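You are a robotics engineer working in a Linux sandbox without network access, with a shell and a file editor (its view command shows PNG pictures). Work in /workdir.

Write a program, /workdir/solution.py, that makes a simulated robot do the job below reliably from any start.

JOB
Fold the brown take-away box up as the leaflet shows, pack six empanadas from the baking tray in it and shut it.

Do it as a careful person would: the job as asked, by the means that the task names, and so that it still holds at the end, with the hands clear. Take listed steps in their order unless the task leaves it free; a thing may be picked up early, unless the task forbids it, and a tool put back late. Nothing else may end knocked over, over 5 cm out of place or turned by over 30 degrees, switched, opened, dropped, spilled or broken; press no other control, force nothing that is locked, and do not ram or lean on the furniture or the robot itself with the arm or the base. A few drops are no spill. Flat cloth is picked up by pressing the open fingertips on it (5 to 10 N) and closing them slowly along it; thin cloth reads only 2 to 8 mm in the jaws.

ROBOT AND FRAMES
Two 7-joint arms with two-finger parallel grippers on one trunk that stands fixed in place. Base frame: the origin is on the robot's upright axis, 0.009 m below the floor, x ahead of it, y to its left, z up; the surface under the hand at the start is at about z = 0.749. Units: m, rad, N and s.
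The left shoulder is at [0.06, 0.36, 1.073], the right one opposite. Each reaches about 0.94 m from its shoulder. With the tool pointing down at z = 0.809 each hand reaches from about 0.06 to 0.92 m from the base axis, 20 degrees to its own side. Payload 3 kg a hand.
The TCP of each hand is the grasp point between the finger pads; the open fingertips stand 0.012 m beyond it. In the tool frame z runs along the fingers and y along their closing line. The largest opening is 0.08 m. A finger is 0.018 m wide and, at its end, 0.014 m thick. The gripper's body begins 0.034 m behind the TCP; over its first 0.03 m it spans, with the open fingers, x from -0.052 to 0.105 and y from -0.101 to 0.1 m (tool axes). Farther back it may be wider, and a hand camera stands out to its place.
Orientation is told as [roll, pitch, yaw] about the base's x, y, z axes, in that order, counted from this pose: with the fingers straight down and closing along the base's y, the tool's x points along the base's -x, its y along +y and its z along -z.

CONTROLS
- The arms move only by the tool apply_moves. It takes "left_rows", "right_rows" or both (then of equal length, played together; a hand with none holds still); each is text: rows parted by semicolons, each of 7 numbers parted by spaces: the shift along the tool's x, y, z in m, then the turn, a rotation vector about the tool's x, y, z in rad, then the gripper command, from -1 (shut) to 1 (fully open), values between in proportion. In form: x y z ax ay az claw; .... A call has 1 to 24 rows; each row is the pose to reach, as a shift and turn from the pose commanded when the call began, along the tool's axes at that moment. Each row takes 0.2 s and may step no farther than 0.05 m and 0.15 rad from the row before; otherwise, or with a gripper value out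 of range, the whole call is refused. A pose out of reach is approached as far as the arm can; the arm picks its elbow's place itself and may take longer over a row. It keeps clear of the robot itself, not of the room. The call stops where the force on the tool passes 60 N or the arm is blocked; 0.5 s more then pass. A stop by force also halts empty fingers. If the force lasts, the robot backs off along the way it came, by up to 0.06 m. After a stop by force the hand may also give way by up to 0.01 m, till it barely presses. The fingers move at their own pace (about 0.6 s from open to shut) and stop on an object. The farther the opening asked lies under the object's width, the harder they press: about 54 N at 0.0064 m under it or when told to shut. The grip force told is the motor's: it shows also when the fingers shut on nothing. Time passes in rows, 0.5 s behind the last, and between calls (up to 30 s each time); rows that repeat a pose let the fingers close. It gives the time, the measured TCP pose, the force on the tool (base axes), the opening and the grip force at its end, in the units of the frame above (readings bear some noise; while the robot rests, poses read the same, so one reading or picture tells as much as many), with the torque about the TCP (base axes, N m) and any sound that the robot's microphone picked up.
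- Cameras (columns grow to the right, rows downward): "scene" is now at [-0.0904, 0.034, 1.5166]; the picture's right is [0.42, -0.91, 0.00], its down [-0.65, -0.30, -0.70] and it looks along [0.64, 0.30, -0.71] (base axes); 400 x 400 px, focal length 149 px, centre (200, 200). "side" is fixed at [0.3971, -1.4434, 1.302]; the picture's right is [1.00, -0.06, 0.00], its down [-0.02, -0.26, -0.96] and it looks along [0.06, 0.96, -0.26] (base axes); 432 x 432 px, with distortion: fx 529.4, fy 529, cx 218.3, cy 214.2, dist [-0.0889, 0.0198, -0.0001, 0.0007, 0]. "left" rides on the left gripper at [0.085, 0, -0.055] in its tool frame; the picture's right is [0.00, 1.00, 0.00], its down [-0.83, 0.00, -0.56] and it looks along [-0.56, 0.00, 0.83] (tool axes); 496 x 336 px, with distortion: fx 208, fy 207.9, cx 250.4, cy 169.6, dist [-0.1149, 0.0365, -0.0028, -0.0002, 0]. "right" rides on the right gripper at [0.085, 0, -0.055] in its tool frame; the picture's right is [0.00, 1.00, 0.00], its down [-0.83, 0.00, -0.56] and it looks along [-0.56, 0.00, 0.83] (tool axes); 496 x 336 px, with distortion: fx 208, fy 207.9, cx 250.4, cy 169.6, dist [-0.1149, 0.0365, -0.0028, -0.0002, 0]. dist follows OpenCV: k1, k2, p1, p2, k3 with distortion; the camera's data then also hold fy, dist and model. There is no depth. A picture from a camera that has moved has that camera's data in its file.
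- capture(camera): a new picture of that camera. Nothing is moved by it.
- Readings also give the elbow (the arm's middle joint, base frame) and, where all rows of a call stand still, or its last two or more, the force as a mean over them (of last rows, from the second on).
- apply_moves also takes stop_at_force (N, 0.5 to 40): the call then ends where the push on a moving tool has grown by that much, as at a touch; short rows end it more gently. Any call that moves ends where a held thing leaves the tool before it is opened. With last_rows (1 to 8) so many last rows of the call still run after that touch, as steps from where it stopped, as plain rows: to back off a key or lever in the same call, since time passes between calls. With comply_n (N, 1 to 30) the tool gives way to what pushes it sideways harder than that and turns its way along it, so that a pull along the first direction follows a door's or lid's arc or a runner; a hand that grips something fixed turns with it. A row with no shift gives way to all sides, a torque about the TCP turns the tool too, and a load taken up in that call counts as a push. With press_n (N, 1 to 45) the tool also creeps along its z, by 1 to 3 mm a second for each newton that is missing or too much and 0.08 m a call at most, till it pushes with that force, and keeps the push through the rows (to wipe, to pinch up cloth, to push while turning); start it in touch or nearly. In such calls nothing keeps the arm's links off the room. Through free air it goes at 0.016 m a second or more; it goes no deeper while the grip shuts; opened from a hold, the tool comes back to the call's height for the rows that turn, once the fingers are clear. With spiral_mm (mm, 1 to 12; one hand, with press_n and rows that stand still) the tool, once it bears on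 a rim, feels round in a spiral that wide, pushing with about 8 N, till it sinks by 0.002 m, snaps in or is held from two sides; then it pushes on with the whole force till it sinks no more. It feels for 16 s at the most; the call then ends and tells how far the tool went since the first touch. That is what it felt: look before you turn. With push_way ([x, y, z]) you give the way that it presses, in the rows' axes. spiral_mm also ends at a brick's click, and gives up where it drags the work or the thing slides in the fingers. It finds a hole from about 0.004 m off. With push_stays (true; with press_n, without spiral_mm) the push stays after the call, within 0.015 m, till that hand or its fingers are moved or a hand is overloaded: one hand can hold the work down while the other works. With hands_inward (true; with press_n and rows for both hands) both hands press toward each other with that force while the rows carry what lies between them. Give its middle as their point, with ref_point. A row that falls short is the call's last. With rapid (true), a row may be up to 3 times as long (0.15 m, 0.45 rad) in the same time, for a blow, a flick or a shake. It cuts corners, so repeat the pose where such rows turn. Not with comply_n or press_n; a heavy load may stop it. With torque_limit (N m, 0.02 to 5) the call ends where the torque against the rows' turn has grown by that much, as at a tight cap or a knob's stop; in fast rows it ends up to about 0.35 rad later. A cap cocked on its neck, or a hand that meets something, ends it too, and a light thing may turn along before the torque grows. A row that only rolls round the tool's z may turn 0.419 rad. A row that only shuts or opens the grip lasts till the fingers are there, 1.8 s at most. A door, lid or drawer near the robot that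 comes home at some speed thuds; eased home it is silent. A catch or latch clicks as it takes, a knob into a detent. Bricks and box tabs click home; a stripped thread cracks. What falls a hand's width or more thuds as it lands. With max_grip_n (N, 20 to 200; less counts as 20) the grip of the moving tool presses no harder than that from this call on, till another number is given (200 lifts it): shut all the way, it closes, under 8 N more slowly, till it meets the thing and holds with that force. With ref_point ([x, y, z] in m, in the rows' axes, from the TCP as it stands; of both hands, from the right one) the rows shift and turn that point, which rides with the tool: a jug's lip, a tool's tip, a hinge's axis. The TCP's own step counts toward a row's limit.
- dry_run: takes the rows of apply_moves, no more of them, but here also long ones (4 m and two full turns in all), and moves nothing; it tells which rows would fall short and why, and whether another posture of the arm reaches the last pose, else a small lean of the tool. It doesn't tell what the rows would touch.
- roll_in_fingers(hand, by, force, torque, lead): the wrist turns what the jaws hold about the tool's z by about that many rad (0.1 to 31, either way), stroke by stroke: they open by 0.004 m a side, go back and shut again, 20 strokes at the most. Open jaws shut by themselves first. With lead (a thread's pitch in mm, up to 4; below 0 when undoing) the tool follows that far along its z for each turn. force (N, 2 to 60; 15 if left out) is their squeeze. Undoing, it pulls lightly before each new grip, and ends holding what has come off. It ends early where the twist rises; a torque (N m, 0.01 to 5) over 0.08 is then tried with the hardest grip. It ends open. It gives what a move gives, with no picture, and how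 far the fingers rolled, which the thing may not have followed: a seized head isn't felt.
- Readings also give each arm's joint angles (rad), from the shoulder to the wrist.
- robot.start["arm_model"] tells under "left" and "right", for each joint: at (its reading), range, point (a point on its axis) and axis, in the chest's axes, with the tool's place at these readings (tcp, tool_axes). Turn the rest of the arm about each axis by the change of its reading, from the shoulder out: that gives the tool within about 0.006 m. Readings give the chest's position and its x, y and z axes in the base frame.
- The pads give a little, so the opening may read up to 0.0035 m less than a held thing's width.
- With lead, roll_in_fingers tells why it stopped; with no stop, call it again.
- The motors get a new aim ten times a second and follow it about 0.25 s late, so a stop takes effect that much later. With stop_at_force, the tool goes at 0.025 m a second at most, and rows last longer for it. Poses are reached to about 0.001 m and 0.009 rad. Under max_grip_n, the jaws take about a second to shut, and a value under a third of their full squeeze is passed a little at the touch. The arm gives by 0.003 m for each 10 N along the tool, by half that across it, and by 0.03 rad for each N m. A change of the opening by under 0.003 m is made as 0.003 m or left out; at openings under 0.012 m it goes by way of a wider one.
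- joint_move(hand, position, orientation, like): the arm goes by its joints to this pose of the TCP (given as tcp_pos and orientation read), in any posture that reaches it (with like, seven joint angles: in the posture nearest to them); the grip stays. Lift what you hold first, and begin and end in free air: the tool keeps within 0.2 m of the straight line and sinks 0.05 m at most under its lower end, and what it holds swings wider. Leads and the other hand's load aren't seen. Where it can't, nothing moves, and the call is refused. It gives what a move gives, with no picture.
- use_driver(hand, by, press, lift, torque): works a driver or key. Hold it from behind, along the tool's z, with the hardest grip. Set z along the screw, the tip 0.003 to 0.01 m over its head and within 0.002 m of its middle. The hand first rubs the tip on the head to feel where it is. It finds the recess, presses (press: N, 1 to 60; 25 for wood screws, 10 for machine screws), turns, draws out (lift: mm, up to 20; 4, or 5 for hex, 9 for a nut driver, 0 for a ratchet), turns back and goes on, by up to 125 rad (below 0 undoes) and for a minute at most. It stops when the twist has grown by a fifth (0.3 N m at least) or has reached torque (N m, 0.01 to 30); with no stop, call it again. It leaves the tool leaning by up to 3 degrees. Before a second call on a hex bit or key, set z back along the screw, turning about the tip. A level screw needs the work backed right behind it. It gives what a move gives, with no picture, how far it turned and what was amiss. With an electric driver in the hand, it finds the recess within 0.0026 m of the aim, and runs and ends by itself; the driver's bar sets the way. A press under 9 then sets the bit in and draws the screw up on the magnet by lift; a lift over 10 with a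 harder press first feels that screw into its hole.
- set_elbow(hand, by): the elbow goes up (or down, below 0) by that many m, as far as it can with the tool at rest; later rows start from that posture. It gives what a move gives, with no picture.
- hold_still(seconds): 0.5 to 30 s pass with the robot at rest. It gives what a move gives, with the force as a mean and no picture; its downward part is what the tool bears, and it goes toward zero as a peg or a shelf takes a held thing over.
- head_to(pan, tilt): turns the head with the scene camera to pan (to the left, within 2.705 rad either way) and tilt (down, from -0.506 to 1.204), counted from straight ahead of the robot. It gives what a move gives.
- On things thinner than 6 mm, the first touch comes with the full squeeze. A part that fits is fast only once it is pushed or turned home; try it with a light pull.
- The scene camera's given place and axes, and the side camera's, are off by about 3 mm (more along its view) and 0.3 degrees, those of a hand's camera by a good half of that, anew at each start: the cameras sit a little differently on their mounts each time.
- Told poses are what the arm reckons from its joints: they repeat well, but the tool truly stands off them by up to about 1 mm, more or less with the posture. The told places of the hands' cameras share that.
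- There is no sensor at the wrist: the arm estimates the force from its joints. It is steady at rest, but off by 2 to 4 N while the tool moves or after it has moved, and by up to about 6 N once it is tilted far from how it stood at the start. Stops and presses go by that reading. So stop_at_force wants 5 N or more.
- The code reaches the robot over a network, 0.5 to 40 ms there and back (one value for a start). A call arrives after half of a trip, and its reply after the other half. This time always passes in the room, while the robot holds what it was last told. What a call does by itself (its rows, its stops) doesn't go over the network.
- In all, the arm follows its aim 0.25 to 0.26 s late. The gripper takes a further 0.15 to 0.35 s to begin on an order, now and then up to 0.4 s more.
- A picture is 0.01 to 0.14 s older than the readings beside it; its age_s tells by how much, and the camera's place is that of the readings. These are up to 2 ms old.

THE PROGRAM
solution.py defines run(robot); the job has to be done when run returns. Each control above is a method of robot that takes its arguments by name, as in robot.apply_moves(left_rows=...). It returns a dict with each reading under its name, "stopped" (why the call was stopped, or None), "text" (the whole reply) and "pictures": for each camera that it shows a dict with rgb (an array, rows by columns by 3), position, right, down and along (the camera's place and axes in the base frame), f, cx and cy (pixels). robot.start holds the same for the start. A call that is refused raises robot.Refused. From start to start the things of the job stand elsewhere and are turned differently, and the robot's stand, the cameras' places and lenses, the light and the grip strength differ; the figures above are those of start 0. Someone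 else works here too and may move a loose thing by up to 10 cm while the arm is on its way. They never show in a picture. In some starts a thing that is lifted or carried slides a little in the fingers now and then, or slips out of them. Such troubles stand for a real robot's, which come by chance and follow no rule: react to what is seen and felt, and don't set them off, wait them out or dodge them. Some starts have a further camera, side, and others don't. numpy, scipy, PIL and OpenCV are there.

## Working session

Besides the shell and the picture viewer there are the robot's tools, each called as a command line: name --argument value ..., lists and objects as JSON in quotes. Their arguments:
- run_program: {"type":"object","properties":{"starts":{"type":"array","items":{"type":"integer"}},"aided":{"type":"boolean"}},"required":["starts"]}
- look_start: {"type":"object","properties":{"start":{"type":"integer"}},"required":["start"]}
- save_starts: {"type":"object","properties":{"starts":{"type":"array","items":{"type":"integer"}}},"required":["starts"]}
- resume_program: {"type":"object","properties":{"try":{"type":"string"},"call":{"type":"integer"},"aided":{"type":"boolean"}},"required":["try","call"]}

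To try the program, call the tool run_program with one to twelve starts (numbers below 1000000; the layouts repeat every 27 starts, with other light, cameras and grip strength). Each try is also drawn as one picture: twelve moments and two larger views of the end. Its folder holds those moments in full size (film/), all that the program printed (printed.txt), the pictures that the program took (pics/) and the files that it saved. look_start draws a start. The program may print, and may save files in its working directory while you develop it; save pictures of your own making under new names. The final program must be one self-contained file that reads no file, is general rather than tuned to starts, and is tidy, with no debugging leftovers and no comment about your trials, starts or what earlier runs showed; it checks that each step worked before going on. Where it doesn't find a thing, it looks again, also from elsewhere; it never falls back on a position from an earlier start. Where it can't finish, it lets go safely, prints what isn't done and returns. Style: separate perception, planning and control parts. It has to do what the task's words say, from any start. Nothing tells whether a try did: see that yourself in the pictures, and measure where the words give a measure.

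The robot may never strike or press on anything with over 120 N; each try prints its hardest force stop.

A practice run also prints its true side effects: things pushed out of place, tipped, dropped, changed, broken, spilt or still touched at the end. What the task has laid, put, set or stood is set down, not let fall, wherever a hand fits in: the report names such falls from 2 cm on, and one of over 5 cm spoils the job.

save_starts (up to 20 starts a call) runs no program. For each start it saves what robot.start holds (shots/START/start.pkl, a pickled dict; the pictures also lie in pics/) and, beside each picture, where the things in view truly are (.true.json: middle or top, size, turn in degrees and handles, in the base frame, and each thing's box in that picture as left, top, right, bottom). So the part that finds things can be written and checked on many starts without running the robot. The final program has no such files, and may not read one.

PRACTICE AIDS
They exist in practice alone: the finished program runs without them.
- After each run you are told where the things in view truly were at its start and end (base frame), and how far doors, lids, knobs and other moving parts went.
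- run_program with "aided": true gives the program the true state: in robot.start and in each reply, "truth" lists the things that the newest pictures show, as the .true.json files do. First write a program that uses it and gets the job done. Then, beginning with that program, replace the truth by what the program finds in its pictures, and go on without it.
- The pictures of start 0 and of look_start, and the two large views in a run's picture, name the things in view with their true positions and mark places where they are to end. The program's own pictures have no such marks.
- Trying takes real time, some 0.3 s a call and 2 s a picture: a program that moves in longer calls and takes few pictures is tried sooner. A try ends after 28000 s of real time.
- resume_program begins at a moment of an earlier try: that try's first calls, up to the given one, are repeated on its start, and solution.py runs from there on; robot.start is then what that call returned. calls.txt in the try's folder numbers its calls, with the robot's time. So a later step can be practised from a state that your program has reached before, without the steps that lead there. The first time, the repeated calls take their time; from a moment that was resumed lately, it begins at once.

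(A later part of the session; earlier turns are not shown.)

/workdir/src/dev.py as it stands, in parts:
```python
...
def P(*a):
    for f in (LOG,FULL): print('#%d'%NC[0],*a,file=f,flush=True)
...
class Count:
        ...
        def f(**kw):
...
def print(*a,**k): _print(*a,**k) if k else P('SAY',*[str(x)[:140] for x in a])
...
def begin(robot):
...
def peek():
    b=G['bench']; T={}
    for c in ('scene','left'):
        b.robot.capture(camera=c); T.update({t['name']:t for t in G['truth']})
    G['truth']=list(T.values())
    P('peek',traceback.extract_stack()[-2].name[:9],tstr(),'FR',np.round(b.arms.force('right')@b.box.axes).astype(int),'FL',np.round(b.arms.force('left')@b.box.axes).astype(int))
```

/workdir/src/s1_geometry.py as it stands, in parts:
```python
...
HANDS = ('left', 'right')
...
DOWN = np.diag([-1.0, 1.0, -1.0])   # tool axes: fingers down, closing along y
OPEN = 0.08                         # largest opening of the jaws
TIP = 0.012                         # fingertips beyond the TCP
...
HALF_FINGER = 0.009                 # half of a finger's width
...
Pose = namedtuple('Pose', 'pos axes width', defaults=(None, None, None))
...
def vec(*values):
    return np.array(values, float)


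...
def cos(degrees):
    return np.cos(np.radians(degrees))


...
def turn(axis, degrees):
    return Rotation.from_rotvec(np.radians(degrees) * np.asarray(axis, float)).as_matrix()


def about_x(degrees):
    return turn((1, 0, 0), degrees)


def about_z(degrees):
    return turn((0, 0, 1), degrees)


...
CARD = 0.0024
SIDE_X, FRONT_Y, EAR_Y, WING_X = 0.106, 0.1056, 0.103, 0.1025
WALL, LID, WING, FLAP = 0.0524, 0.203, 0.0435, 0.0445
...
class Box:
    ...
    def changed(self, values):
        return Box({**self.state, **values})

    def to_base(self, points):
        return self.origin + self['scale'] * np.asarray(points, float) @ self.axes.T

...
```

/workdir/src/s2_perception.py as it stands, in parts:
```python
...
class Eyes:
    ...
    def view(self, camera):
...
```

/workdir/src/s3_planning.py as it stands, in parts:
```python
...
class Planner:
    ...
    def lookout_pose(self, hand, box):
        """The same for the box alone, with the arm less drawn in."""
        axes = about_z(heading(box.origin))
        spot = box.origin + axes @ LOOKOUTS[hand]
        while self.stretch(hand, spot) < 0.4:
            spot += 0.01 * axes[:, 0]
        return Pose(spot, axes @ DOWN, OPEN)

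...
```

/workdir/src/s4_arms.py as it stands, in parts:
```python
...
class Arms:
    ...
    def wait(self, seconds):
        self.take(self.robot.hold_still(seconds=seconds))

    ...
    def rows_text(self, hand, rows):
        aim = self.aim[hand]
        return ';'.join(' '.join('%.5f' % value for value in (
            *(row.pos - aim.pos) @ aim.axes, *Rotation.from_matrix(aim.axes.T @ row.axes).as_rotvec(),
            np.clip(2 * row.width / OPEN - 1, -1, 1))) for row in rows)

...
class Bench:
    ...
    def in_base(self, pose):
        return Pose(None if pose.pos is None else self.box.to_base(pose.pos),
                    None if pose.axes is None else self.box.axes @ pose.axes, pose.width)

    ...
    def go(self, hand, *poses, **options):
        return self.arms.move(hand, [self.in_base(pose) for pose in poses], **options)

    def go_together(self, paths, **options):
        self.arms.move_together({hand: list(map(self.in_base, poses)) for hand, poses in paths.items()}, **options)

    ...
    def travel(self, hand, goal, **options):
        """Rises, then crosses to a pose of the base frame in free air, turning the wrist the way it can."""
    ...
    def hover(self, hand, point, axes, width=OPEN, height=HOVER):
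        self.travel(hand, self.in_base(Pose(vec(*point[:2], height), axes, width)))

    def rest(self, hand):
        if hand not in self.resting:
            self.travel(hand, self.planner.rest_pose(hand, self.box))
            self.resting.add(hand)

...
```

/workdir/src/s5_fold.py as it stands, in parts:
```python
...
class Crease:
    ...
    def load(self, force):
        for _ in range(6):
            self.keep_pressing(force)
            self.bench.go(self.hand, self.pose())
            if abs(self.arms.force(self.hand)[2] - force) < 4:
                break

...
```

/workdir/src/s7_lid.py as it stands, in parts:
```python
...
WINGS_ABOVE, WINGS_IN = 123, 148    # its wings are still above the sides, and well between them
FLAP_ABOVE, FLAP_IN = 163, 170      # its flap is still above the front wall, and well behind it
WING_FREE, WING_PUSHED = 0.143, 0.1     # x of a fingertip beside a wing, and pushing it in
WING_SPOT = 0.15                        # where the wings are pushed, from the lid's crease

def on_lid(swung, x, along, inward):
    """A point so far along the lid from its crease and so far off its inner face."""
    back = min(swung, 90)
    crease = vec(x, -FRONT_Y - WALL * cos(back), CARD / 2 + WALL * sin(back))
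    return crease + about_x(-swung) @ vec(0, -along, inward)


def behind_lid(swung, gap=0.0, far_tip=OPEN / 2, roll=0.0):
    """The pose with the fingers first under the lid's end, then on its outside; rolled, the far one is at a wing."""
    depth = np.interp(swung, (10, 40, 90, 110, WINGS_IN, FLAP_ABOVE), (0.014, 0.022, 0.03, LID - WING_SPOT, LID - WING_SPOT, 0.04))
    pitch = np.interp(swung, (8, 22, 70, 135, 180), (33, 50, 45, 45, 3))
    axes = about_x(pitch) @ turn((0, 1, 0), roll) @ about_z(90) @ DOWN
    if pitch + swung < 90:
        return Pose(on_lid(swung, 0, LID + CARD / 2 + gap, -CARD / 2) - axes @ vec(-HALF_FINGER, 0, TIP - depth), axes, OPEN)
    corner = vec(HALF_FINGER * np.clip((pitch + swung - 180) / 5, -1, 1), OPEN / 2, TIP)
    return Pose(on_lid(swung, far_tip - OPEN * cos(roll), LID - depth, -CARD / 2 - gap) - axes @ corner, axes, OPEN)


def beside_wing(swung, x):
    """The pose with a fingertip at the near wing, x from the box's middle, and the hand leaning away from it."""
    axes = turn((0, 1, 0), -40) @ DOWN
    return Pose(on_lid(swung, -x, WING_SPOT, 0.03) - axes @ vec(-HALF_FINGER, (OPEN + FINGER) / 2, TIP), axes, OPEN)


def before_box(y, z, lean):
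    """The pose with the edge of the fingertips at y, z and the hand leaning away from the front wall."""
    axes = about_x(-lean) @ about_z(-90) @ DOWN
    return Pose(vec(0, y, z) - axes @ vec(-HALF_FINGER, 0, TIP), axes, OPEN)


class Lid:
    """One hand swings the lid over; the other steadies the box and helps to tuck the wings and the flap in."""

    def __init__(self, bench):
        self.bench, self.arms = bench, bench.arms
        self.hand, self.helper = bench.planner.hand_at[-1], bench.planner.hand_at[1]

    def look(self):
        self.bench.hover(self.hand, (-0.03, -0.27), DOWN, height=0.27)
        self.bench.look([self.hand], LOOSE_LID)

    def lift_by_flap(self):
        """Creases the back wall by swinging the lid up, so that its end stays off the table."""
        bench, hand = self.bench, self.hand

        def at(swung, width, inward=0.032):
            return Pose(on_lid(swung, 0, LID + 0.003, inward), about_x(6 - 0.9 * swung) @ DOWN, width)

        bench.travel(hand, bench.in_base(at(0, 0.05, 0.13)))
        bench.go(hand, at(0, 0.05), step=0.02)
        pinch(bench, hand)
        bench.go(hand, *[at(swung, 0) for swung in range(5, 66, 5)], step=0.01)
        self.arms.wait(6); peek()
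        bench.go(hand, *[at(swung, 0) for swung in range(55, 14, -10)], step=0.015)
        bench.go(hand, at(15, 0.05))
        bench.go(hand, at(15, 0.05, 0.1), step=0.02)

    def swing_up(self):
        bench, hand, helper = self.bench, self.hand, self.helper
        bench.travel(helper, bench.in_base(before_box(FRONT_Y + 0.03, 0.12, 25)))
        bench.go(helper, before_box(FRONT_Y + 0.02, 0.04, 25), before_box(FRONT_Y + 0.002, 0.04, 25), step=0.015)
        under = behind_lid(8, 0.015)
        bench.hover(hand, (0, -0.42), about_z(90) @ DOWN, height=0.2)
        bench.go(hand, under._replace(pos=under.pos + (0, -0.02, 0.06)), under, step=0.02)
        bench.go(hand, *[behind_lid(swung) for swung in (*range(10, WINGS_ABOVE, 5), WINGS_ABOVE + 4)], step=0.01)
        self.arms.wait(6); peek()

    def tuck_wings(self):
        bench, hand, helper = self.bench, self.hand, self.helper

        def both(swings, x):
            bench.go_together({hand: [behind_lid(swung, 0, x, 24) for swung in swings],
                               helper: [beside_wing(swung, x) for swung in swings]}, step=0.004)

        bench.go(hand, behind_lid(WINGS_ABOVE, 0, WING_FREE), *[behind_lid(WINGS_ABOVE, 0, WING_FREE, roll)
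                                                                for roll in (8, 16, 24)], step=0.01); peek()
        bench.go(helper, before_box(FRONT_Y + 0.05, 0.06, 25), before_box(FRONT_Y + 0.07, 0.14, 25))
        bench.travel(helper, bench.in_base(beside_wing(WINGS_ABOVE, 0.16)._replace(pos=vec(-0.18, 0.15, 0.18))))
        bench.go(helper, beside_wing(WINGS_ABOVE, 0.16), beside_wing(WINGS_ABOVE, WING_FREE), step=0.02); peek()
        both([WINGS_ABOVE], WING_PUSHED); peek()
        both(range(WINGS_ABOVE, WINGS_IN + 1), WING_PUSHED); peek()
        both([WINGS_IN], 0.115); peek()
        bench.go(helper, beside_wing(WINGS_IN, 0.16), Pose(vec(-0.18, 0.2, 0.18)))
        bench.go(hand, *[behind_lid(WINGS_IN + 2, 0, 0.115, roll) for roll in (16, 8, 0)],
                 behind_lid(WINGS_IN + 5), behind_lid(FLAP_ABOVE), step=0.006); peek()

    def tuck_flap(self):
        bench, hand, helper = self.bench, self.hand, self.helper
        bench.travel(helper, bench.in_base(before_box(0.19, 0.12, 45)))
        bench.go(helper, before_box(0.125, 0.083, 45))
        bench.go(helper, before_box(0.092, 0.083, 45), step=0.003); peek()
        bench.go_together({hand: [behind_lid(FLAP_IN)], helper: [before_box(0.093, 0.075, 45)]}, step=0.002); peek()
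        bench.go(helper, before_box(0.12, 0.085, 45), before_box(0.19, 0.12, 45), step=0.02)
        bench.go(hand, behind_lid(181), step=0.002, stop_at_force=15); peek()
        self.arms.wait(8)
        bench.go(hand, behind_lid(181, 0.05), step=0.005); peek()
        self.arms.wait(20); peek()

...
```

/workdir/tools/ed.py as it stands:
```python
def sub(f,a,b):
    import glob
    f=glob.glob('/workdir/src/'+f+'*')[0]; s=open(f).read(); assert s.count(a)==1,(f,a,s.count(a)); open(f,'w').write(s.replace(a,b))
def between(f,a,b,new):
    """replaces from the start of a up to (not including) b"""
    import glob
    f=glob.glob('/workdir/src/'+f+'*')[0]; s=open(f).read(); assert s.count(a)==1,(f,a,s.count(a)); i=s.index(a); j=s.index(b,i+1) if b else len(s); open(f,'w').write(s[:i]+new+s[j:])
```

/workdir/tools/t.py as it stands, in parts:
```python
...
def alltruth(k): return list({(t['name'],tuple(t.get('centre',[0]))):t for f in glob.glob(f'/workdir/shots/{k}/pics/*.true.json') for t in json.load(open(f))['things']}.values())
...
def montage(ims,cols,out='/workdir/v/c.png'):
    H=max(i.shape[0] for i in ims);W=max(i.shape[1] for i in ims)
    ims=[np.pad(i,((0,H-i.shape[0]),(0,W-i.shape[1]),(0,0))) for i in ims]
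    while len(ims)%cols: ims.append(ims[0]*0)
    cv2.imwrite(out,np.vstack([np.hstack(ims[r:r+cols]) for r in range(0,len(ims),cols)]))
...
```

```bash
cd /workdir && cat runs/072_start6/full.txt | cut -c1-170; ls runs/072_start6 | head -30
```

```text
#657 == lid t987 real756
#658 rest:935 l[-108  421  271] t0.1 F[ 0 -1  0] w80.0/80.0 g0 d[ 1 -1  0] y0 fla=84 W-=57 top=82 E-+=90 fro=90
#660 look:1500 r[ -30 -269  270] t-0.0 F[ 0 -1  0] w80.0/80.0 g0 W+=59 E--=88 E+-=88 S-=89
#661 look 0.99 d[ 1 -1  0] y-0 inn 92(0) bac 0(0) lid -0(0) S+ 90(0) E++ 84(0)
#662 lift_by_f:1510 r[  -1 -366  132] t6.0 F[1 0 1] w50.0/50.0 g0 
#663 lift_by_f:1511 r[   0 -364   33] t6.0 F[-1  0 -1] w50.0/50.0 g0 
#664 pinch:969 r[   0 -364   33] t6.0 F[-1  0 -2] w2.4/0.0 g20 d[1 0 0] y-0
#665 lift_by_f:1513 r[   0 -283  192] t-29.9 F[ 0  0 -2] w2.4/0.0 g20 d[1 1 0] y-0 fla=77 lid=14 bac=29
#666 lift_by_f:1513 r[  -1 -186  249] t-52.7 F[1 0 0] w2.4/0.0 g21 d[0 4 0] y-0 fla=76 bac=54
#667 lift_by_f:1514 r[  -1 -186  249] t-52.6 F[1 0 0] w2.4/0.0 g20 lid=12
#669 peek lift_by_f  FR [1 0 0] FL [ 1  1 -1]
#670 lift_by_f:1515 r[   0 -347   99] t-7.6 F[ 0  1 -1] w2.4/0.0 g20 d[1 0 0] y-0 fla=83 lid=-2 bac=17
#671 lift_by_f:1516 r[   0 -347   99] t-7.6 F[ 0  0 -1] w50.2/50.0 g0 
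#672 lift_by_f:1517 r[   0 -329  165] t-7.6 F[-2  1 -1] w50.2/50.0 g0 
#673 look:1500 r[ -30 -269  270] t-0.2 F[ 1  0 -1] w80.0/80.0 g0 
#677 look 0.98 d[ 0 -2  0] y-0 bac 17(17) lid -3(-2)
#678 swing_up:1521 l[  0 149 127] t0.2 F[ 3 -1 -2] w80.0/80.0 g0 inn=98 E++=90 S+=89
#679 swing_up:1522 l[  0 121  46] t0.1 F[-1  0  0] w80.0/80.0 g0 
#680 swing_up:1524 r[   0 -419  199] t0.1 F[-1  0  0] w80.0/80.0 g0 
#684 swing_up:1525 r[   1 -382   31] t-0.1 F[-2  0  0] w80.0/80.0 g0 
#685 swing_up:1526 r[   0 -281  170] t0.2 F[-2 -2 -2] w80.0/80.0 g0 d[1 1 0] y-0 lid=5
#686 swing_up:1526 r[   1 -101  218] t0.1 F[-2 -2  0] w80.0/80.0 g0 lid=9
#687 swing_up:1526 r[  1 -31 175] t0.1 F[-1 -2  0] w79.9/80.0 g0 lid=36
#688 swing_up:1527 r[  1 -32 175] t0.1 F[-1 -2  0] w80.0/0.0 g0 
#690 peek swing_up  FR [-1 -2  0] FL [ 0  0 -1]
#691 tuck_wing:1536 r[113 -29 169] t17.0 F[-2 -1 -1] w80.0/80.0 g0 d[2 1 0] y1 lid=31
#693 peek tuck_wing  FR [-2 -1 -1] FL [-1  1  0]
#694 tuck_wing:1538 l[  0 189 147] t0.1 F[-1  2 -1] w80.0/80.0 g0 E+-=90
#695 tuck_wing:1539 l[-180  150  180] t-0.4 F[-3  2  1] w80.0/80.0 g0 bac=90
#699 tuck_wing:1540 l[-159  -46  166] t-0.1 F[ 1  1 -1] w80.0/80.0 g0 E--=90
#701 peek tuck_wing  FR [-2  0  1] FL [ 1  1 -1]
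#702 both:1533 l[-117  -46  166] t-0.2 F[-3  1  0] w80.0/80.0 g0 d[-6  1  0] y1 W-=103 W+=80
#704 peek tuck_wing  FR [ 3 -2  1] FL [-3  1  0]
#705 both:1533 l[-116  -12  116] t-0.2 F[-2  1 -2] w80.0/80.0 g0 d[-2 17  0] y4 W-=100 W+=87 lid=51
#706 both:1533 l[-116  -10  111] t-0.2 F[-1  2  0] w80.0/80.0 g0 lid=53
#708 peek tuck_wing  FR [1 1 1] FL [-1  2  0]
#709 both:1533 l[-131  -10  111] t-0.2 F[ 2  1 -1] w80.0/80.0 g0 d[ 2 18  0] y4 W-=87
#711 peek tuck_wing  FR [-2  0  0] FL [ 2  1 -1]
#712 tuck_wing:1544 l[-180  200  180] t-0.1 F[ 3  1 -2] w80.0/80.0 g0 
#713 tuck_wing:1545 r[  1  49 114] t0.0 F[-1 -1  0] w80.0/80.0 g0 d[-2 28  0] y3 lid=69
#715 peek tuck_wing  FR [-1 -1  0] FL [ 1  1 -1]
#716 tuck_flap:1550 l[ -1 204 122] t-0.1 F[ 3 -2 -1] w80.0/80.0 g0 
#718 tuck_flap:1551 l[  0 140  84] t0.2 F[-2  3  0] w80.0/80.0 g0 fla=98
#719 tuck_flap:1552 l[ -1 106  84] t0.1 F[-1  4 -1] w79.9/80.0 g0 d[-2 26  0] y2 fla=138
#721 peek tuck_flap  FR [ 0 -1  0] FL [-1  4 -1]
#722 tuck_flap:1553 l[  0 109  75] t-0.5 F[ 0  7 -5] w80.0/80.0 g0 fla=146 lid=76 W+=88
#724 peek tuck_flap  FR [-2 -4  7] FL [ 0  7 -5]
#725 tuck_flap:1554 l[  0 204 121] t0.2 F[-1  1  1] w80.0/80.0 g0 lid=78 fla=96 W-=88
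#726 tuck_flap:1555 r[ 1 63 64] t-0.0 F[-2  0  3] w80.0/80.0 g0 d[-1 27  0] y2 lid=90 fla=90
#728 peek tuck_flap  FR [-2  0  3] FL [-1  1  2]
#729 tuck_flap:1556 r[ 1 63 64] t0.0 F[-1  1  2] w80.0/0.0 g0 
#730 tuck_flap:1557 r[  1  64 113] t-0.0 F[-2  0 -1] w80.0/80.0 g0 
#732 peek tuck_flap  FR [-2  0 -1] FL [-1  1  2]
#733 tuck_flap:1558 r[  1  64 113] t-0.0 F[-2  0 -1] w80.0/0.0 g0 
#735 peek tuck_flap  FR [-2  0 -1] FL [-1  1  2]
#735 == end t1140 real967
calls.txt
film
film.png
full.txt
log.txt
pics
printed.txt
solution.py
state0657.pkl
view0661.pkl
view0677.pkl
```

View /workdir/start0/pics/000_scene.png

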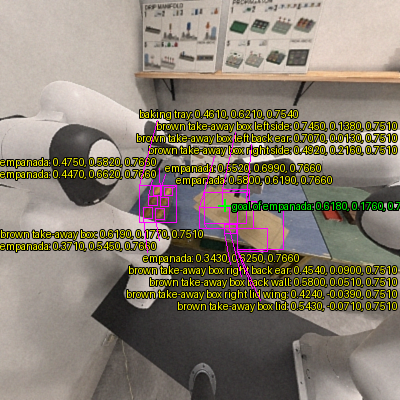

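View /workdir/runs/072_start6/film.png

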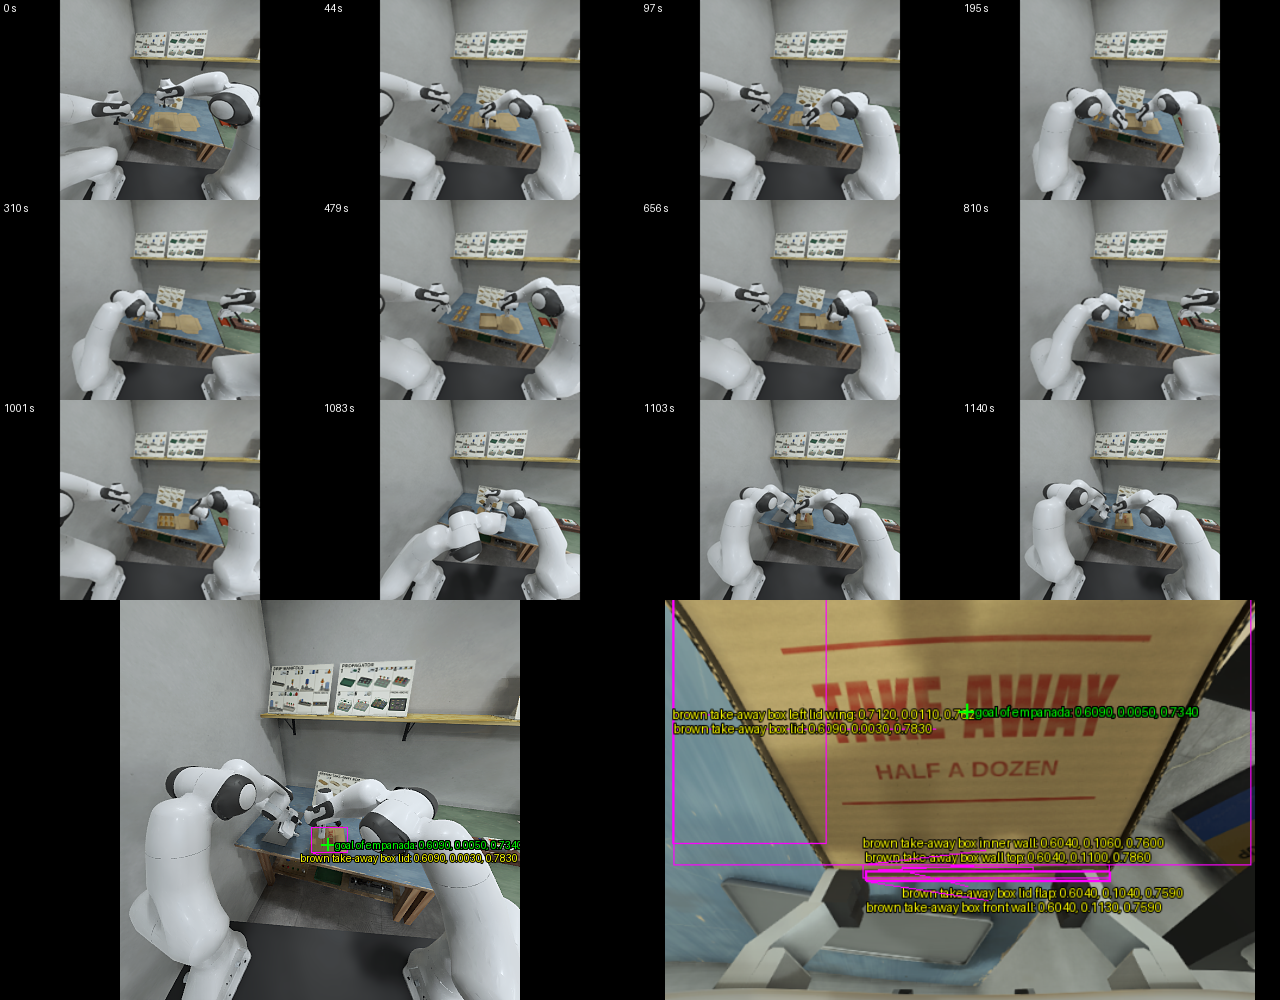

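```bash
cd /workdir && ls runs/072_start6/pics && cat runs/072_start6/calls.txt | sed -n '655,740p' | cut -c1-90 | awk '{print $1,$2,$3,$4}' | tr '\n' ';'
```

```text
715_left.json
715_left.png
719_right.json
719_right.png
727_scene.json
727_scene.png
728_left.json
728_left.png
736_right.json
736_right.png
748_scene.json
748_scene.png
749_left.json
749_left.png
751_scene.json
751_scene.png
752_left.json
752_left.png
759_scene.json
759_scene.png
760_left.json
760_left.png
762_scene.json
762_scene.png
763_left.json
763_left.png
766_scene.json
766_scene.png
767_left.json
767_left.png
769_scene.json
769_scene.png
770_left.json
770_left.png
773_scene.json
773_scene.png
774_left.json
774_left.png
779_scene.json
779_scene.png
780_left.json
780_left.png
782_scene.json
782_scene.png
783_left.json
783_left.png
786_scene.json
786_scene.png
787_left.json
787_left.png
790_scene.json
790_scene.png
791_left.json
791_left.png
793_scene.json
793_scene.png
794_left.json
794_left.png
655 986.5 s set_elbow;656 986.5 s capture;657 986.6 s capture;658 989.4 s apply_moves;659 990.7 s set_elbow;660 992.9 s apply_moves;661 992.9 s capture;662 995.8 s apply_moves;663 997.3 s apply_moves;664 1001.1 s apply_moves;665 1006.4 s apply_moves;666 1009.9 s apply_moves;667 1016.4 s hold_still;668 1016.4 s capture;669 1016.4 s capture;670 1021.0 s apply_moves;671 1022.5 s apply_moves;672 1023.8 s apply_moves;673 1025.1 s apply_moves;674 1025.9 s set_elbow;675 1026.7 s set_elbow;676 1027.5 s set_elbow;677 1027.5 s capture;678 1030.4 s apply_moves;679 1032.5 s apply_moves;680 1035.6 s apply_moves;681 1036.4 s set_elbow;682 1037.2 s set_elbow;683 1038.0 s set_elbow;684 1040.6 s apply_moves;685 1045.9 s apply_moves;686 1051.2 s apply_moves;687 1053.9 s apply_moves;688 1060.4 s hold_still;689 1060.4 s capture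;690 1060.4 s capture;691 1063.7 s apply_moves;692 1063.7 s capture;693 1063.7 s capture;694 1065.2 s apply_moves;695 1068.8 s apply_moves;696 1069.6 s set_elbow;697 1070.4 s set_elbow;698 1071.2 s set_elbow;699 1073.9 s apply_moves;700 1074.0 s capture;701 1074.0 s capture;702 1076.7 s apply_moves;703 1076.7 s capture;704 1076.7 s capture;705 1082.0 s apply_moves;706 1082.9 s apply_moves;707 1082.9 s capture;708 1082.9 s capture;709 1084.2 s apply_moves;710 1084.2 s capture;711 1084.2 s capture;712 1086.0 s apply_moves;713 1091.3 s apply_moves;714 1091.3 s capture;715 1091.3 s capture;716 1094.5 s apply_moves;717 1096.5 s set_elbow;718 1097.5 s apply_moves;719 1100.2 s apply_moves;720 1100.2 s capture;721 1100.2 s capture;722 1103.0 s apply_moves;723 1103.0 s capture;724 1103.0 s capture;725 1104.8 s apply_moves;726 1108.7 s apply_moves;727 1108.7 s capture;728 1108.8 s capture;729 1117.3 s hold_still;730 1119.8 s apply_moves;731 1119.8 s capture;732 1119.8 s capture;733 1140.3 s hold_still;734 1140.3 s capture;735 1140.3 s capture;
```

```bash
cd /workdir && python - <<'E'
exec(open('tools/t.py').read())
ims=[cv2.resize(cv2.imread(f'runs/072_start6/pics/{n}_left.png'),None,fx=.66,fy=.66) for n in (749,760,763,770,774,780)]
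montage(ims,3)
E
```

```text
(no output)
```

View /workdir/v/c.png

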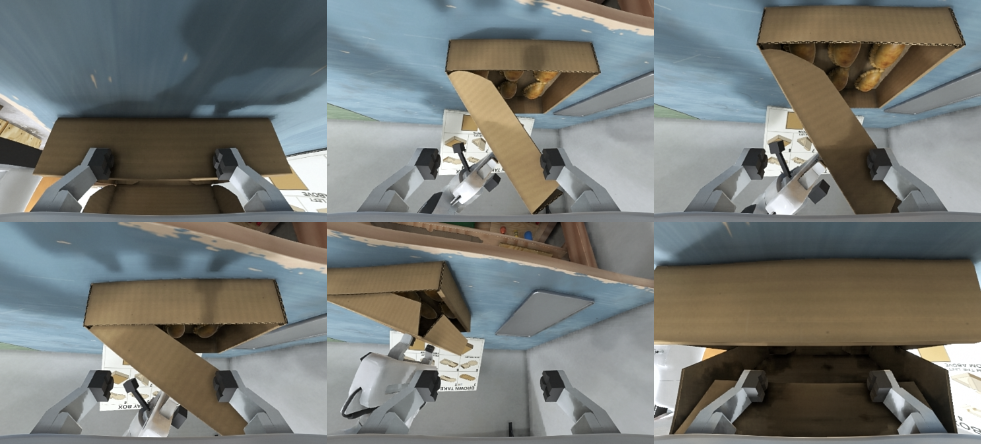

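```bash
cd /workdir && ls tools; grep -l work_place tools/*; ls runs | awk -F_ '{print $1}' | uniq -c | awk '{printf "%s:%s ",$2,$1}'; cat tools/build.py; cat $(grep -l work_place tools/* | head -1)
```

```text
build.py
c.py
ed.py
f.sh
g.sh
l.sh
lay.py
lays.py
m.py
ov.py
pt.py
t.py
003:1 004:1 005:1 006:1 007:1 008:1 009:1 010:1 011:1 012:1 013:1 014:1 015:1 016:1 017:1 018:1 019:1 020:1 021:1 022:1 023:1 024:1 025:1 026:1 027:1 028:1 029:1 030:1 031:1 032:1 033:1 034:1 035:1 036:1 037:1 038:1 039:1 040:1 041:1 042:1 043:1 045:1 046:4 047:1 048:1 049:1 050:1 051:5 052:1 053:1 054:1 055:1 056:1 057:1 058:1 059:3 060:1 061:1 062:6 063:1 064:1 065:1 066:1 067:3 068:3 069:3 070:2 071:2 072:1 """build.py [experiment.py [run call]] -> solution.py"""
import sys,glob,pickle,zlib,base64
s=''.join(open(f).read() for f in sorted(glob.glob('/workdir/src/s[0-9]_*.py')))
if len(sys.argv)>1:
    st=None
    if len(sys.argv)>2:
        d=pickle.load(open('/workdir/runs/%s/state%04d.pkl'%(sys.argv[2],int(sys.argv[3])),'rb'))
        for k in ('tray_distance','tall_distance'): d['room'][k]=d['room'][k]<0
        st=base64.b85encode(zlib.compress(pickle.dumps((int(sys.argv[3]),d))))
    s+=open('/workdir/src/dev.py').read()+'STATE=%r\n'%st+open(sys.argv[1]).read()
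compile(s,'solution.py','exec'); open('/workdir/solution.py','w').write(s)
```

```bash
cd /workdir && cat tools/lays.py | head -40; python - <<'E'
exec(open('tools/t.py').read())
print(sorted(map(int,os.listdir('shots'))))
for t in alltruth(0):
    if 'box ' not in t['name'] and t['name']!='empanada': print(t)
d=pickle.load(open('shots/0/start.pkl','rb')); print(d['arm_model']['left'])
print(sorted({int(f.split('start')[1].split('/')[0])%27 for f in glob.glob('runs/*/state00[01]*.pkl')}))
E
```

```text
import json,glob,numpy as np
for n in range(27):
    T={}
    E={}
    for f in glob.glob(f'/workdir/shots/{n}/pics/*.true.json'):
        d=json.load(open(f))['things']
        for t in d:
            if t['name']=='empanada': E[tuple(t['centre'])]=t
            else: T[t['name']]=t
    b=T.get('brown take-away box') or T['brown take-away box inside']; c=np.array(b.get('centre',b.get('top'))); y=np.radians(b['yaw']+180); R=np.array([[np.cos(y),-np.sin(y)],[np.sin(y),np.cos(y)]])
    w=lambda a:(a+180)%360-180
    def rel(t): return '%s y%.0f'%(np.round((np.array(t['centre'][:2])-c[:2])@R*1e3).astype(int),w(t['yaw']-b['yaw']-180)) if t else '-'
    dl=[np.linalg.norm(np.array(k[:2])-[0.06,0.36]) for k in E]
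    print(n,c[:2],w(b['yaw']+180),'leaf',rel(T.get('box leaflet')),'tray',rel(T.get('baking tray')),len(E),'%.2f'%max(dl+[0]),[k for k in T if not k.startswith('brown') and k not in('box leaflet','baking tray')])
print(T.get('box leaflet'))
[0, 1, 2, 3, 4, 5, 6, 7, 8, 9, 10, 11, 12, 13, 14, 15, 16, 17, 18, 19, 20, 21, 22, 23, 24, 25, 26, 27, 28, 29, 30, 31, 32, 33, 34, 35, 36, 37, 38, 39, 46, 48]
{'name': 'brown take-away box', 'centre': [0.619, 0.177, 0.751], 'size': [0.212, 0.211, 0.002], 'yaw': 163.0, 'tilt': 0, 'foot_top_z': [0.749, 0.752], 'box': [61, 117, 168, 218]}
{'name': 'baking tray', 'centre': [0.461, 0.621, 0.754], 'size': [0.185, 0.344, 0.009], 'yaw': -71.0, 'tilt': 0, 'foot_top_z': [0.749, 0.758], 'box': [255, -5, 394, 189]}
{'at': [-0.25901, -0.4372, -0.02496, 2.56267, -0.01257, 1.01613, -0.27384], 'range': [[-2.86234, 2.86234], [-1.72788, 1.72788], [-2.86234, 2.86234], [0.10472, 3.03687], [-2.86234, 2.86234], [-0.57596, 3.12414], [-3.64774, 2.07694]], 'point': [[0.06, 0.36, 0.0], [0.06, 0.36, 0.0], [-0.0693, 0.3257, 0.2863], [0.0024, 0.3469, 0.3212], [0.3581, 0.4483, 0.1891], [0.3581, 0.4483, 0.1891], [0.4427, 0.4722, 0.0821]], 'axis': [[0.0, 0.0, -1.0], [-0.256, 0.9667, 0.0], [0.4093, 0.1084, -0.9059], [-0.2778, 0.9606, -0.0105], [-0.8181, -0.2308, 0.5267], [-0.2714, 0.9625, 0.0002], [0.0001, -0.0001, 1.0]], 'slides': [False, False, False, False, False, False, False], 'tcp': [0.4427, 0.4722, -0.0179], 'tool_axes': [[-1.0, -0.001, 0.0001], [-0.001, 1.0, 0.0001], [-0.0001, 0.0001, -1.0]]}
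[1, 3, 6, 7, 10, 13, 21]
```

```bash
cd /workdir && python tools/lays.py | cut -c1-150
```

```text
0 [0.619 0.177] -17.0 leaf - tray [-281  378] y-54 6 0.60 []
1 [0.662 0.118] -23.0 leaf - tray [-191  294] y96 6 0.66 []
2 [0.598 0.103] -16.0 leaf - tray [-91 372] y-100 6 0.67 []
3 [ 0.494 -0.052] -16.0 leaf [297 -30] y-77 tray [ -8 449] y87 6 0.67 []
4 [ 0.537 -0.146] -9.0 leaf [ 314 -115] y-92 tray [  4 386] y-113 6 0.67 []
5 [0.611 0.116] -16.0 leaf - tray [-132  375] y-21 6 0.66 []
6 [ 0.631 -0.024] 2.0 leaf - tray - 6 0.81 []
7 [ 0.655 -0.059] -6.0 leaf - tray - 6 0.84 []
8 [0.597 0.127] 21.0 leaf - tray [102 352] y-109 6 0.64 []
9 [0.534 0.075] -23.0 leaf - tray - 6 0.68 []
10 [0.511 0.181] -5.0 leaf - tray [-97 347] y-77 6 0.54 []
11 [0.626 0.026] 10.0 leaf - tray [140 321] y-113 6 0.76 []
12 [ 0.526 -0.425] -44.0 leaf - tray - 6 0.90 []
13 [ 0.554 -0.045] 11.0 leaf - tray - 6 0.69 []
14 [ 0.583 -0.088] -10.0 leaf - tray - 6 0.73 []
15 [0.606 0.083] 1.0 leaf - tray [ 66 407] y87 6 0.74 []
16 [ 0.571 -0.07 ] 11.0 leaf - tray - 6 0.67 []
17 [0.496 0.123] -24.0 leaf [328 250] y-53 tray [-99 347] y-54 6 0.62 []
18 [0.539 0.033] -18.0 leaf - tray [-55 445] y-22 6 0.68 []
19 [ 0.661 -0.086] -28.0 leaf - tray [-77 359] y71 6 0.81 []
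20 [0.599 0.009] -36.0 leaf - tray [-191  315] y-50 6 0.68 []
21 [0.606 0.156] 18.0 leaf - tray [104 400] y88 6 0.68 []
22 [0.602 0.179] 11.0 leaf - tray [-59 443] y-174 6 0.55 []
23 [0.492 0.034] 16.0 leaf - tray [215 420] y-113 6 0.66 []
24 [0.603 0.078] 13.0 leaf - tray - 6 0.74 []
25 [0.614 0.123] -4.0 leaf - tray [-100  401] y-70 6 0.61 []
26 [0.566 0.131] -7.0 leaf - tray [-154  431] y125 6 0.57 []
None
```

```bash
cd /workdir && cp src/s7_lid.py /tmp/s7_old.py && python - <<'E'
exec(open('tools/ed.py').read())
between('s7','WING_FREE, WING_PUSHED','def on_lid','''WING_FREE, WING_PUSHED = 0.125, 0.1     # x of a fingertip beside a wing, and pushing it in
LID_X, LID_SPOT = 0.052, 0.15           # where a finger rests on the lid: x, and how far from the crease
WING_ROLL = 27                          # by which that hand rolls to bring its other finger to the far wing


''')
between('s7','def behind_lid','def beside_wing','''def behind_lid(swung, gap=0.0, roll=0.0, width=OPEN):
    """The pose with one finger first under the lid's end, then on its outside, and the other beside the lid."""
    depth = np.interp(swung, (10, 40, 90, 110), (0.014, 0.022, 0.03, LID - LID_SPOT - HALF_FINGER))
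    pitch = np.interp(swung, (8, 22, 70, 133, 183), (33, 50, 45, 45, -5))
    axes = about_x(pitch) @ turn((0, 1, 0), roll) @ about_z(90) @ DOWN
    if pitch + swung < 90:
        spot, touch = on_lid(swung, LID_X, LID + CARD / 2 + gap, -CARD / 2), TIP - depth
    else:
        spot, touch = on_lid(swung, LID_X, LID - depth, -CARD / 2 - gap), TIP
    return Pose(spot - axes @ vec(-HALF_FINGER, width / 2, touch), axes, width)


''')
sub('s7','WING_SPOT, 0.03)','LID_SPOT, 0.027)')
between('s7','def before_box','class Lid','''def before_box(y, z, lean):
    """The pose with the edge of the fingertips at y, z and the hand leaning away from the front wall."""
    axes = about_x(-lean) @ about_z(-90) @ DOWN
    return Pose(vec(0.025, y, z) - axes @ vec(-HALF_FINGER, 0, TIP), axes, OPEN)


''')
between('s7','    def swing_up',None,'''    def swing_up(self):
        """Swings the lid past upright while the helper keeps the box from sliding away."""
        bench, hand, helper = self.bench, self.hand, self.helper
        bench.travel(helper, bench.in_base(before_box(FRONT_Y + 0.03, 0.12, 25)))
        bench.go(helper, before_box(FRONT_Y + 0.02, 0.04, 25), before_box(FRONT_Y + 0.002, 0.04, 25), step=0.015)
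        under = behind_lid(8, 0.015)
        bench.hover(hand, (under.pos[0], -0.42), about_z(90) @ DOWN, height=0.2)
        bench.go(hand, under._replace(pos=under.pos + (0, -0.02, 0.06)), under, step=0.02, max_grip_n=200)
        bench.go(hand, *[behind_lid(swung) for swung in (*range(10, WINGS_ABOVE, 5), WINGS_ABOVE + 4)], step=0.01)
        self.arms.wait(6)

    def tuck_wings(self):
        """Each hand holds a wing in while the lid goes down between the sides."""
        bench, hand, helper = self.bench, self.hand, self.helper

        def both(stages):
            bench.go_together({
                hand: [behind_lid(swung, 0, WING_ROLL, min(OPEN, (x - LID_X) / cos(WING_ROLL))) for swung, x in stages],
                helper: [beside_wing(swung, x) for swung, x in stages]})

        bench.go(hand, *[behind_lid(WINGS_ABOVE, 0, roll) for roll in range(0, WING_ROLL + 1, 3)]); peek()
        bench.go(helper, before_box(FRONT_Y + 0.05, 0.06, 25), before_box(FRONT_Y + 0.07, 0.14, 25))
        aside = beside_wing(WINGS_ABOVE, 0.16)
        bench.travel(helper, bench.in_base(aside._replace(pos=vec(-0.18, 0.15, 0.18)))); peek()
        bench.go(helper, aside, step=0.02); peek()
        bench.go(helper, beside_wing(WINGS_ABOVE, WING_FREE), step=0.01)
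        squeeze = np.repeat(np.linspace(WING_FREE, WING_PUSHED, 8), 3)
        both([(WINGS_ABOVE, x) for x in squeeze]); peek()
        both([(swung, WING_PUSHED) for swung in np.linspace(WINGS_ABOVE, WINGS_IN, 48)]); peek()
        both([(WINGS_IN, x) for x in squeeze[::-1]]); peek()
        bench.go(helper, beside_wing(WINGS_IN, 0.16)); peek()
        bench.go(helper, Pose(vec(-0.18, 0.2, 0.18)))
        bench.go(hand, *[behind_lid(WINGS_IN, 0, roll) for roll in range(WING_ROLL, -1, -3)]); peek()

    def tuck_flap(self):
        bench, hand, helper = self.bench, self.hand, self.helper
        bench.go(hand, *[behind_lid(swung) for swung in range(WINGS_IN, FLAP_ABOVE + 1)]); peek()
        bench.travel(helper, bench.in_base(before_box(0.19, 0.12, 45))); peek()
        bench.go(helper, before_box(0.125, 0.083, 45))
        bench.go(helper, before_box(0.092, 0.083, 45), step=0.003); peek()
        bench.go_together({hand: [behind_lid(FLAP_IN)], helper: [before_box(0.093, 0.075, 45)]}, step=0.002); peek()
        bench.go(helper, before_box(0.12, 0.085, 45), before_box(0.19, 0.12, 45), step=0.02)
        bench.go(hand, behind_lid(181), step=0.002, stop_at_force=15); peek()
        self.arms.wait(8)
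        bench.go(hand, behind_lid(181, 0.05), step=0.005); peek()

    def shut(self):
        self.bench.rest(self.helper)
        self.look()
        self.lift_by_flap()
        self.bench.box = self.bench.box.changed({'back': 12.0})
        self.look()
        self.swing_up()
        self.tuck_wings()
        self.tuck_flap()
        self.bench.rest(self.helper)
        self.bench.hover(self.hand, (-0.03, -0.05), DOWN, height=0.27); self.bench.eyes.view(self.hand)
        for hand in HANDS:
            self.bench.travel(hand, self.bench.planner.lookout_pose(hand, self.bench.box))
        for hand in HANDS: self.bench.eyes.view(hand)
''')
sub('s7',"self.arms.wait(6); peek()","self.arms.wait(6)")
sub('dev.py',"b.robot.capture(camera=c); T.update","(b.eyes.view(c) if c=='left' else b.robot.capture(camera=c)); T.update")
E
cat > src/x3.py <<'E'
def run(robot):
    b=begin(robot); A=b.arms
    b.rest('right')
    b.travel('left', b.in_base(beside_wing(123,0.16)._replace(pos=vec(-0.18,0.15,0.18))))
    seen=set()
    for yaw in (-30,-10,10):
        for y in (0.25,0.15,0.05,-0.05,-0.15,-0.3):
            o=''
            for x in np.arange(0.42,0.67,0.03):
                B=b.box.changed(dict(x=x,y=y,yaw=yaw))
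                ps=[beside_wing(123,0.16)._replace(pos=vec(-0.18,0.15,0.18)),beside_wing(123,0.15),beside_wing(123,0.1),beside_wing(148,0.1),beside_wing(148,0.15)]
                r=robot.dry_run(left_rows=A.rows_text('left',[Pose(B.to_base(p.pos),B.axes@p.axes,OPEN) for p in ps]))
                t=r['text']; k=re.sub(r'[\d.]+','',t)[:200]
                if k not in seen and len(seen)<5: seen.add(k); P(t[:300])
                print(yaw,x,y,t,file=FULL)
                o+=' %5s'%(''.join(sorted(set(re.findall(r'[rR]ows? (\d)',t)))) or '.')
            P(yaw,y,o)
    Lid(b).shut()
E
python tools/build.py src/x3.py 068_start6 657
```

```text
(no output)
```

resume_program --try "068_start6" --call 657 --aided true

```text
start 6: the program crashed; ended at 995 s after 167 calls; force stops 0; side effects: none; picture: runs/073_start6/film.png
truly, at the start (base frame, m): brown take-away box middle [0.631, -0.024, 0.733], turned -178.0 degrees; empanada middle [0.632, 0.304, 0.747], turned 165.0 degrees; brown take-away box inside top [0.631, -0.026, 0.734], turned -178.0 degrees; empanada middle [0.649, 0.382, 0.747], turned 172.0 degrees; empanada middle [0.866, 0.335, 0.747], turned 171.0 degrees; empanada middle [0.758, 0.358, 0.747], turned 163.0 degrees; empanada middle [0.741, 0.281, 0.747], turned 170.0 degrees; empanada middle [0.85, 0.258, 0.747], turned 166.0 degrees; brown take-away box right side middle [0.498, -0.03, 0.733], turned to 0.0 degrees (shut 90.0, open 0.0); brown take-away box front wall middle [0.625, 0.108, 0.733], turned to -0.0 degrees (shut 90.0, open 0.0); brown take-away box right front ear middle [0.493, 0.102, 0.733], turned to -0.0 degrees (shut 90.0, open 0.0); brown take-away box wall top middle [0.624, 0.137, 0.733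], turned to -0.0 degrees (shut 90.0, open 0.0); brown take-away box inner wall middle [0.623, 0.165, 0.733], turned to -0.0 degrees (shut 90.0, open 0.0); brown take-away box back wall middle [0.636, -0.156, 0.733], turned to -0.0 degrees (shut 90.0, open 0.0); brown take-away box right back ear middle [0.504, -0.161, 0.733], turned to 0.0 degrees (shut 90.0, open 0.0); brown take-away box left side middle [0.763, -0.019, 0.733], turned to 0.0 degrees (shut 90.0, open 0.0)
truly, at the end (base frame, m): brown take-away box middle [0.611, -0.023, 0.733], turned -179.0 degrees; empanada middle [0.664, -0.093, 0.746], turned -175.0 degrees; brown take-away box inside top [0.611, -0.025, 0.734], turned -179.0 degrees; empanada middle [0.66, 0.039, 0.746], turned 179.0 degrees; empanada middle [0.661, -0.025, 0.746], turned -179.0 degrees; empanada middle [0.564, -0.095, 0.746], turned -179.0 degrees; empanada middle [0.565, 0.037, 0.746], turned -176.0 degrees; empanada middle [0.564, -0.027, 0.746], turned -179.0 degrees; brown take-away box right front ear middle [0.531, 0.078, 0.759], turned to 89.6 degrees (shut 90.0, open 0.0); brown take-away box wall top middle [0.609, 0.08, 0.786], turned to 81.6 degrees (shut 90.0, open 0.0); brown take-away box front wall middle [0.609, 0.083, 0.759], turned to 89.5 degrees (shut 90.0, open 0.0); brown take-away box inner wall middle [0.609, 0.076, 0.76], turned to 97.5 degrees (shut 90.0, open 0.0); brown take-away box right side middle [0.504, -0.025, 0.759], turned to 88.9 degrees (shut 90.0, open 0.0); brown take-away box lid flap middle [0.618, -0.386, 0.755], turned to 84.1 degrees (shut 90.0, open 0.0); brown take-away box right lid wing middle [0.502, -0.289, 0.75], turned to 57.2 degrees (shut 90.0, open 0.0); baking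 tray middle [0.75, 0.319, 0.736], turned -102.0 degrees
truly, parts that move: brown take-away box right side turns from 90 (shut) to 0 (open) degrees: 0 at the start, 0 to 88.9 on the way, 88.9 at the end; brown take-away box front wall turns from 90 (shut) to 0 (open) degrees: -0 at the start, -0 to 89.5 on the way, 89.5 at the end; brown take-away box right front ear turns from 90 (shut) to 0 (open) degrees: -0 at the start, -0 to 89.6 on the way, 89.6 at the end; brown take-away box wall top turns from 90 (shut) to 0 (open) degrees: -0 at the start, -0 to 81.6 on the way, 81.6 at the end; brown take-away box inner wall turns from 90 (shut) to 0 (open) degrees: -0 at the start, -0 to 97.5 on the way, 97.5 at the end; brown take-away box back wall turns from 90 (shut) to 0 (open) degrees: -0 at the start, -0 to -0 on the way, -0 at the end; brown take-away box right back ear turns from 90 (shut) to 0 (open) degrees: 0 at the start, 0 to 88.5 on the way, 88.5 at the end; brown take-away box left side turns from 90 (shut) to 0 (open) degrees: 0 at the start, 0 to 88.8 on the way, 88.8 at the end
Traceback (most recent call last):
  File "solution.py", line 1761, in run
    Lid(b).shut()
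    ~~~~~~~~~~~^^
  File "solution.py", line 1568, in shut
    self.bench.rest(self.helper)
    ~~~~~~~~~~~~~~~^^^^^^^^^^^^^
  File "solution.py", line 935, in rest
    self.travel(hand, self.planner.rest_pose(hand, self.box))
    ~~~~~~~~~~~^^^^^^^^^^^^^^^^^^^^^^^^^^^^^^^^^^^^^^^^^^^^^^
  File "solution.py", line 926, in travel
    self.arms.move(hand, poses, **options)
    ~~~~~~~~~~~~~~^^^^^^^^^^^^^^^^^^^^^^^^
  File "solution.py", line 816, in move
    return self.move_together({hand: poses}, step, swing, **options)
           ~~~~~~~~~~~~~~~~~~^^^^^^^^^^^^^^^^^^^^^^^^^^^^^^^^^^^^^^^
  File "solution.py", line 844, in move_together
    raise Trouble(stopped)
<run_path>.Trouble: stopped in row 6 (left hand): the arm was blocked; the commanded pose is now the measured one
```

```bash
cd /workdir && cut -c1-330 runs/073_start6/log.txt; grep -n '^#' runs/073_start6/full.txt | grep -v '#6.. -\?[0-9]' | cut -c1-200 | tail -8
```

```text
#661 left hand would fall short: row 1, 2, 3, 4, 5 (row 1: the arm would meet the robot's body; short by 0.308 m and 0.454 rad; no clear posture reaches the last pose from here; it does with the tool turned by [-0.349, 0.209, -0.332] rad about the base axes)
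#661 left hand would fall short: row 1, 2, 3, 4, 5 (row 1: the arm would meet the robot's body; short by 0.294 m and 0.454 rad; no clear posture reaches the last pose from here; it does with the tool turned by [0.122, 0.227, 0.0] rad about the base axes)
#661 left hand would fall short: row 1, 2, 5 (row 1: the arm would meet the robot's body; short by 0.271 m and 0.419 rad; another posture of the arm reaches the last pose)
#661 left hand would fall short: row 2 (row 2: the arm would meet the robot's body; short by 0.02 m and 0.0 rad; another posture of the arm reaches the last pose)
#661 every row is in reach
#661 -30 0.25      1     1     1     1     2     .     .     .     .
#661 -30 0.15      1     1     1     2     2     .     .     .     .
#661 -30 0.05      1     1     1     .     .     .     .     .     .
#661 -30 -0.05      1     1     .     .     .     .     .     .     .
#661 -30 -0.15      2     .     .     .     .     .     .     .     .
#661 -30 -0.3      2     2     2     2     2     2     2     2     2
#661 -10 0.25      1     1     1     1     1     1     .     .     .
#661 -10 0.15      1     1     1     1     1     1     .     .     .
#661 -10 0.05      1     1     1     1     1     1     .     .     .
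#661 -10 -0.05      1     1     1     1     .     .     .     .     .
#661 -10 -0.15      1     2     2     2     2     2     2     2     2
#661 -10 -0.3      1     1     1     1     1     2     2     2     2
#661 10 0.25      1     1     1     1     1     1     1     1     1
#661 10 0.15      1     1     1     1     1     1     1     1     .
#661 10 0.05      1     1     1     1     1     1     1     .     .
#661 10 -0.05      1     1     1     1     2     2     2     2     2
#661 10 -0.15      1     1     1     1     1     2     2     2     2
#661 10 -0.3      1     1     1     1     1     1     1     1     1
#662 ! rest 935 the left forearm leant on something, up to 46 N stopped in row 6 (left hand): the arm was blocked;  hardest press of base, trunk or arm so far: 40 N
1:#658 run:1747 l[-181  149  180] t0.1 F[3 0 0] w80.0/80.0 g0 d[ 1 -1  0] y0 E-+=90 top=82 S-=89 fro=90 inn=98 E--=88 fla=84 S+=89
2:#661 left hand would fall short: row 1, 2, 3, 4, 5 (row 1: the arm would meet the robot's body; short by 0.308 m and 0.454 rad; no clear posture reaches the last pose from here; it does with the too
4:#661 left hand would fall short: row 1, 2, 3, 4, 5 (row 1: the arm would meet the robot's body; short by 0.294 m and 0.454 rad; no clear posture reaches the last pose from here; it does with the too
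7:#661 left hand would fall short: row 1, 2, 5 (row 1: the arm would meet the robot's body; short by 0.271 m and 0.419 rad; another posture of the arm reaches the last pose)
9:#661 left hand would fall short: row 2 (row 2: the arm would meet the robot's body; short by 0.02 m and 0.0 rad; another posture of the arm reaches the last pose)
11:#661 every row is in reach
187:#662 rest:935 l[-149  267  220] t3.9 F[-1  0  1] w80.0/80.0 g0 W-=57
188:#662 ! rest 935 the left forearm leant on something, up to 46 N stopped in row 6 (left hand): the arm was blocked;  hardest press of base, trunk or arm so far: 40 N
```

```bash
cd /workdir && ls runs/073_start6/film | tail -4; grep -E '^(-10|10) ' runs/073_start6/full.txt | awk '$2>0.59 && $2<0.61' | cut -c1-170; python - <<'E'
exec(open('tools/t.py').read())
f=sorted(glob.glob('runs/073_start6/film/*'))
ims=[cv2.resize(cv2.imread(x),(400,400)) for x in [f[11],'runs/072_start6/pics/759_scene.png','runs/072_start6/pics/773_scene.png']]
montage(ims,3)
E
```

```text
08_995s.png
09_995s.png
10_995s.png
11_995s.png
-10 0.5999999999999999 0.25 every row is in reach
-10 0.5999999999999999 0.15 every row is in reach
-10 0.5999999999999999 0.05 every row is in reach
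-10 0.5999999999999999 -0.05 every row is in reach
-10 0.5999999999999999 -0.15 left hand would fall short: row 2, 3, 4, 5 (row 2: joint 1 at its end (1 is at the shoulder); short by 0.045 m and 0.0 rad; another posture o
-10 0.5999999999999999 -0.3 left hand would fall short: row 2, 3, 4, 5 (row 2: joint 1 at its end (1 is at the shoulder); short by 0.193 m and 0.0 rad; another posture of
10 0.5999999999999999 0.25 left hand would fall short: row 1, 2 (row 1: the arm would meet the robot's body; short by 0.181 m and 0.122 rad; another posture of the arm re
10 0.5999999999999999 0.15 left hand would fall short: row 1, 2 (row 1: the arm would meet the robot's body; short by 0.091 m and 0.105 rad; another posture of the arm re
10 0.5999999999999999 0.05 left hand would fall short: row 1 (row 1: the arm would meet the robot's body; short by 0.013 m and 0.035 rad; another posture of the arm reach
10 0.5999999999999999 -0.05 left hand would fall short: row 2, 3, 4, 5 (row 2: joint 1, 7 at its end (1 is at the shoulder); short by 0.052 m and 0.017 rad; another postu
10 0.5999999999999999 -0.15 left hand would fall short: row 2, 3, 4, 5 (row 2: joint 1, 7 at its end (1 is at the shoulder); short by 0.162 m and 0.0 rad; another posture
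10 0.5999999999999999 -0.3 left hand would fall short: row 1, 2, 3, 4, 5 (row 1: joint 1, 7 at its end (1 is at the shoulder); short by 0.105 m and 0.07 rad; another post
```

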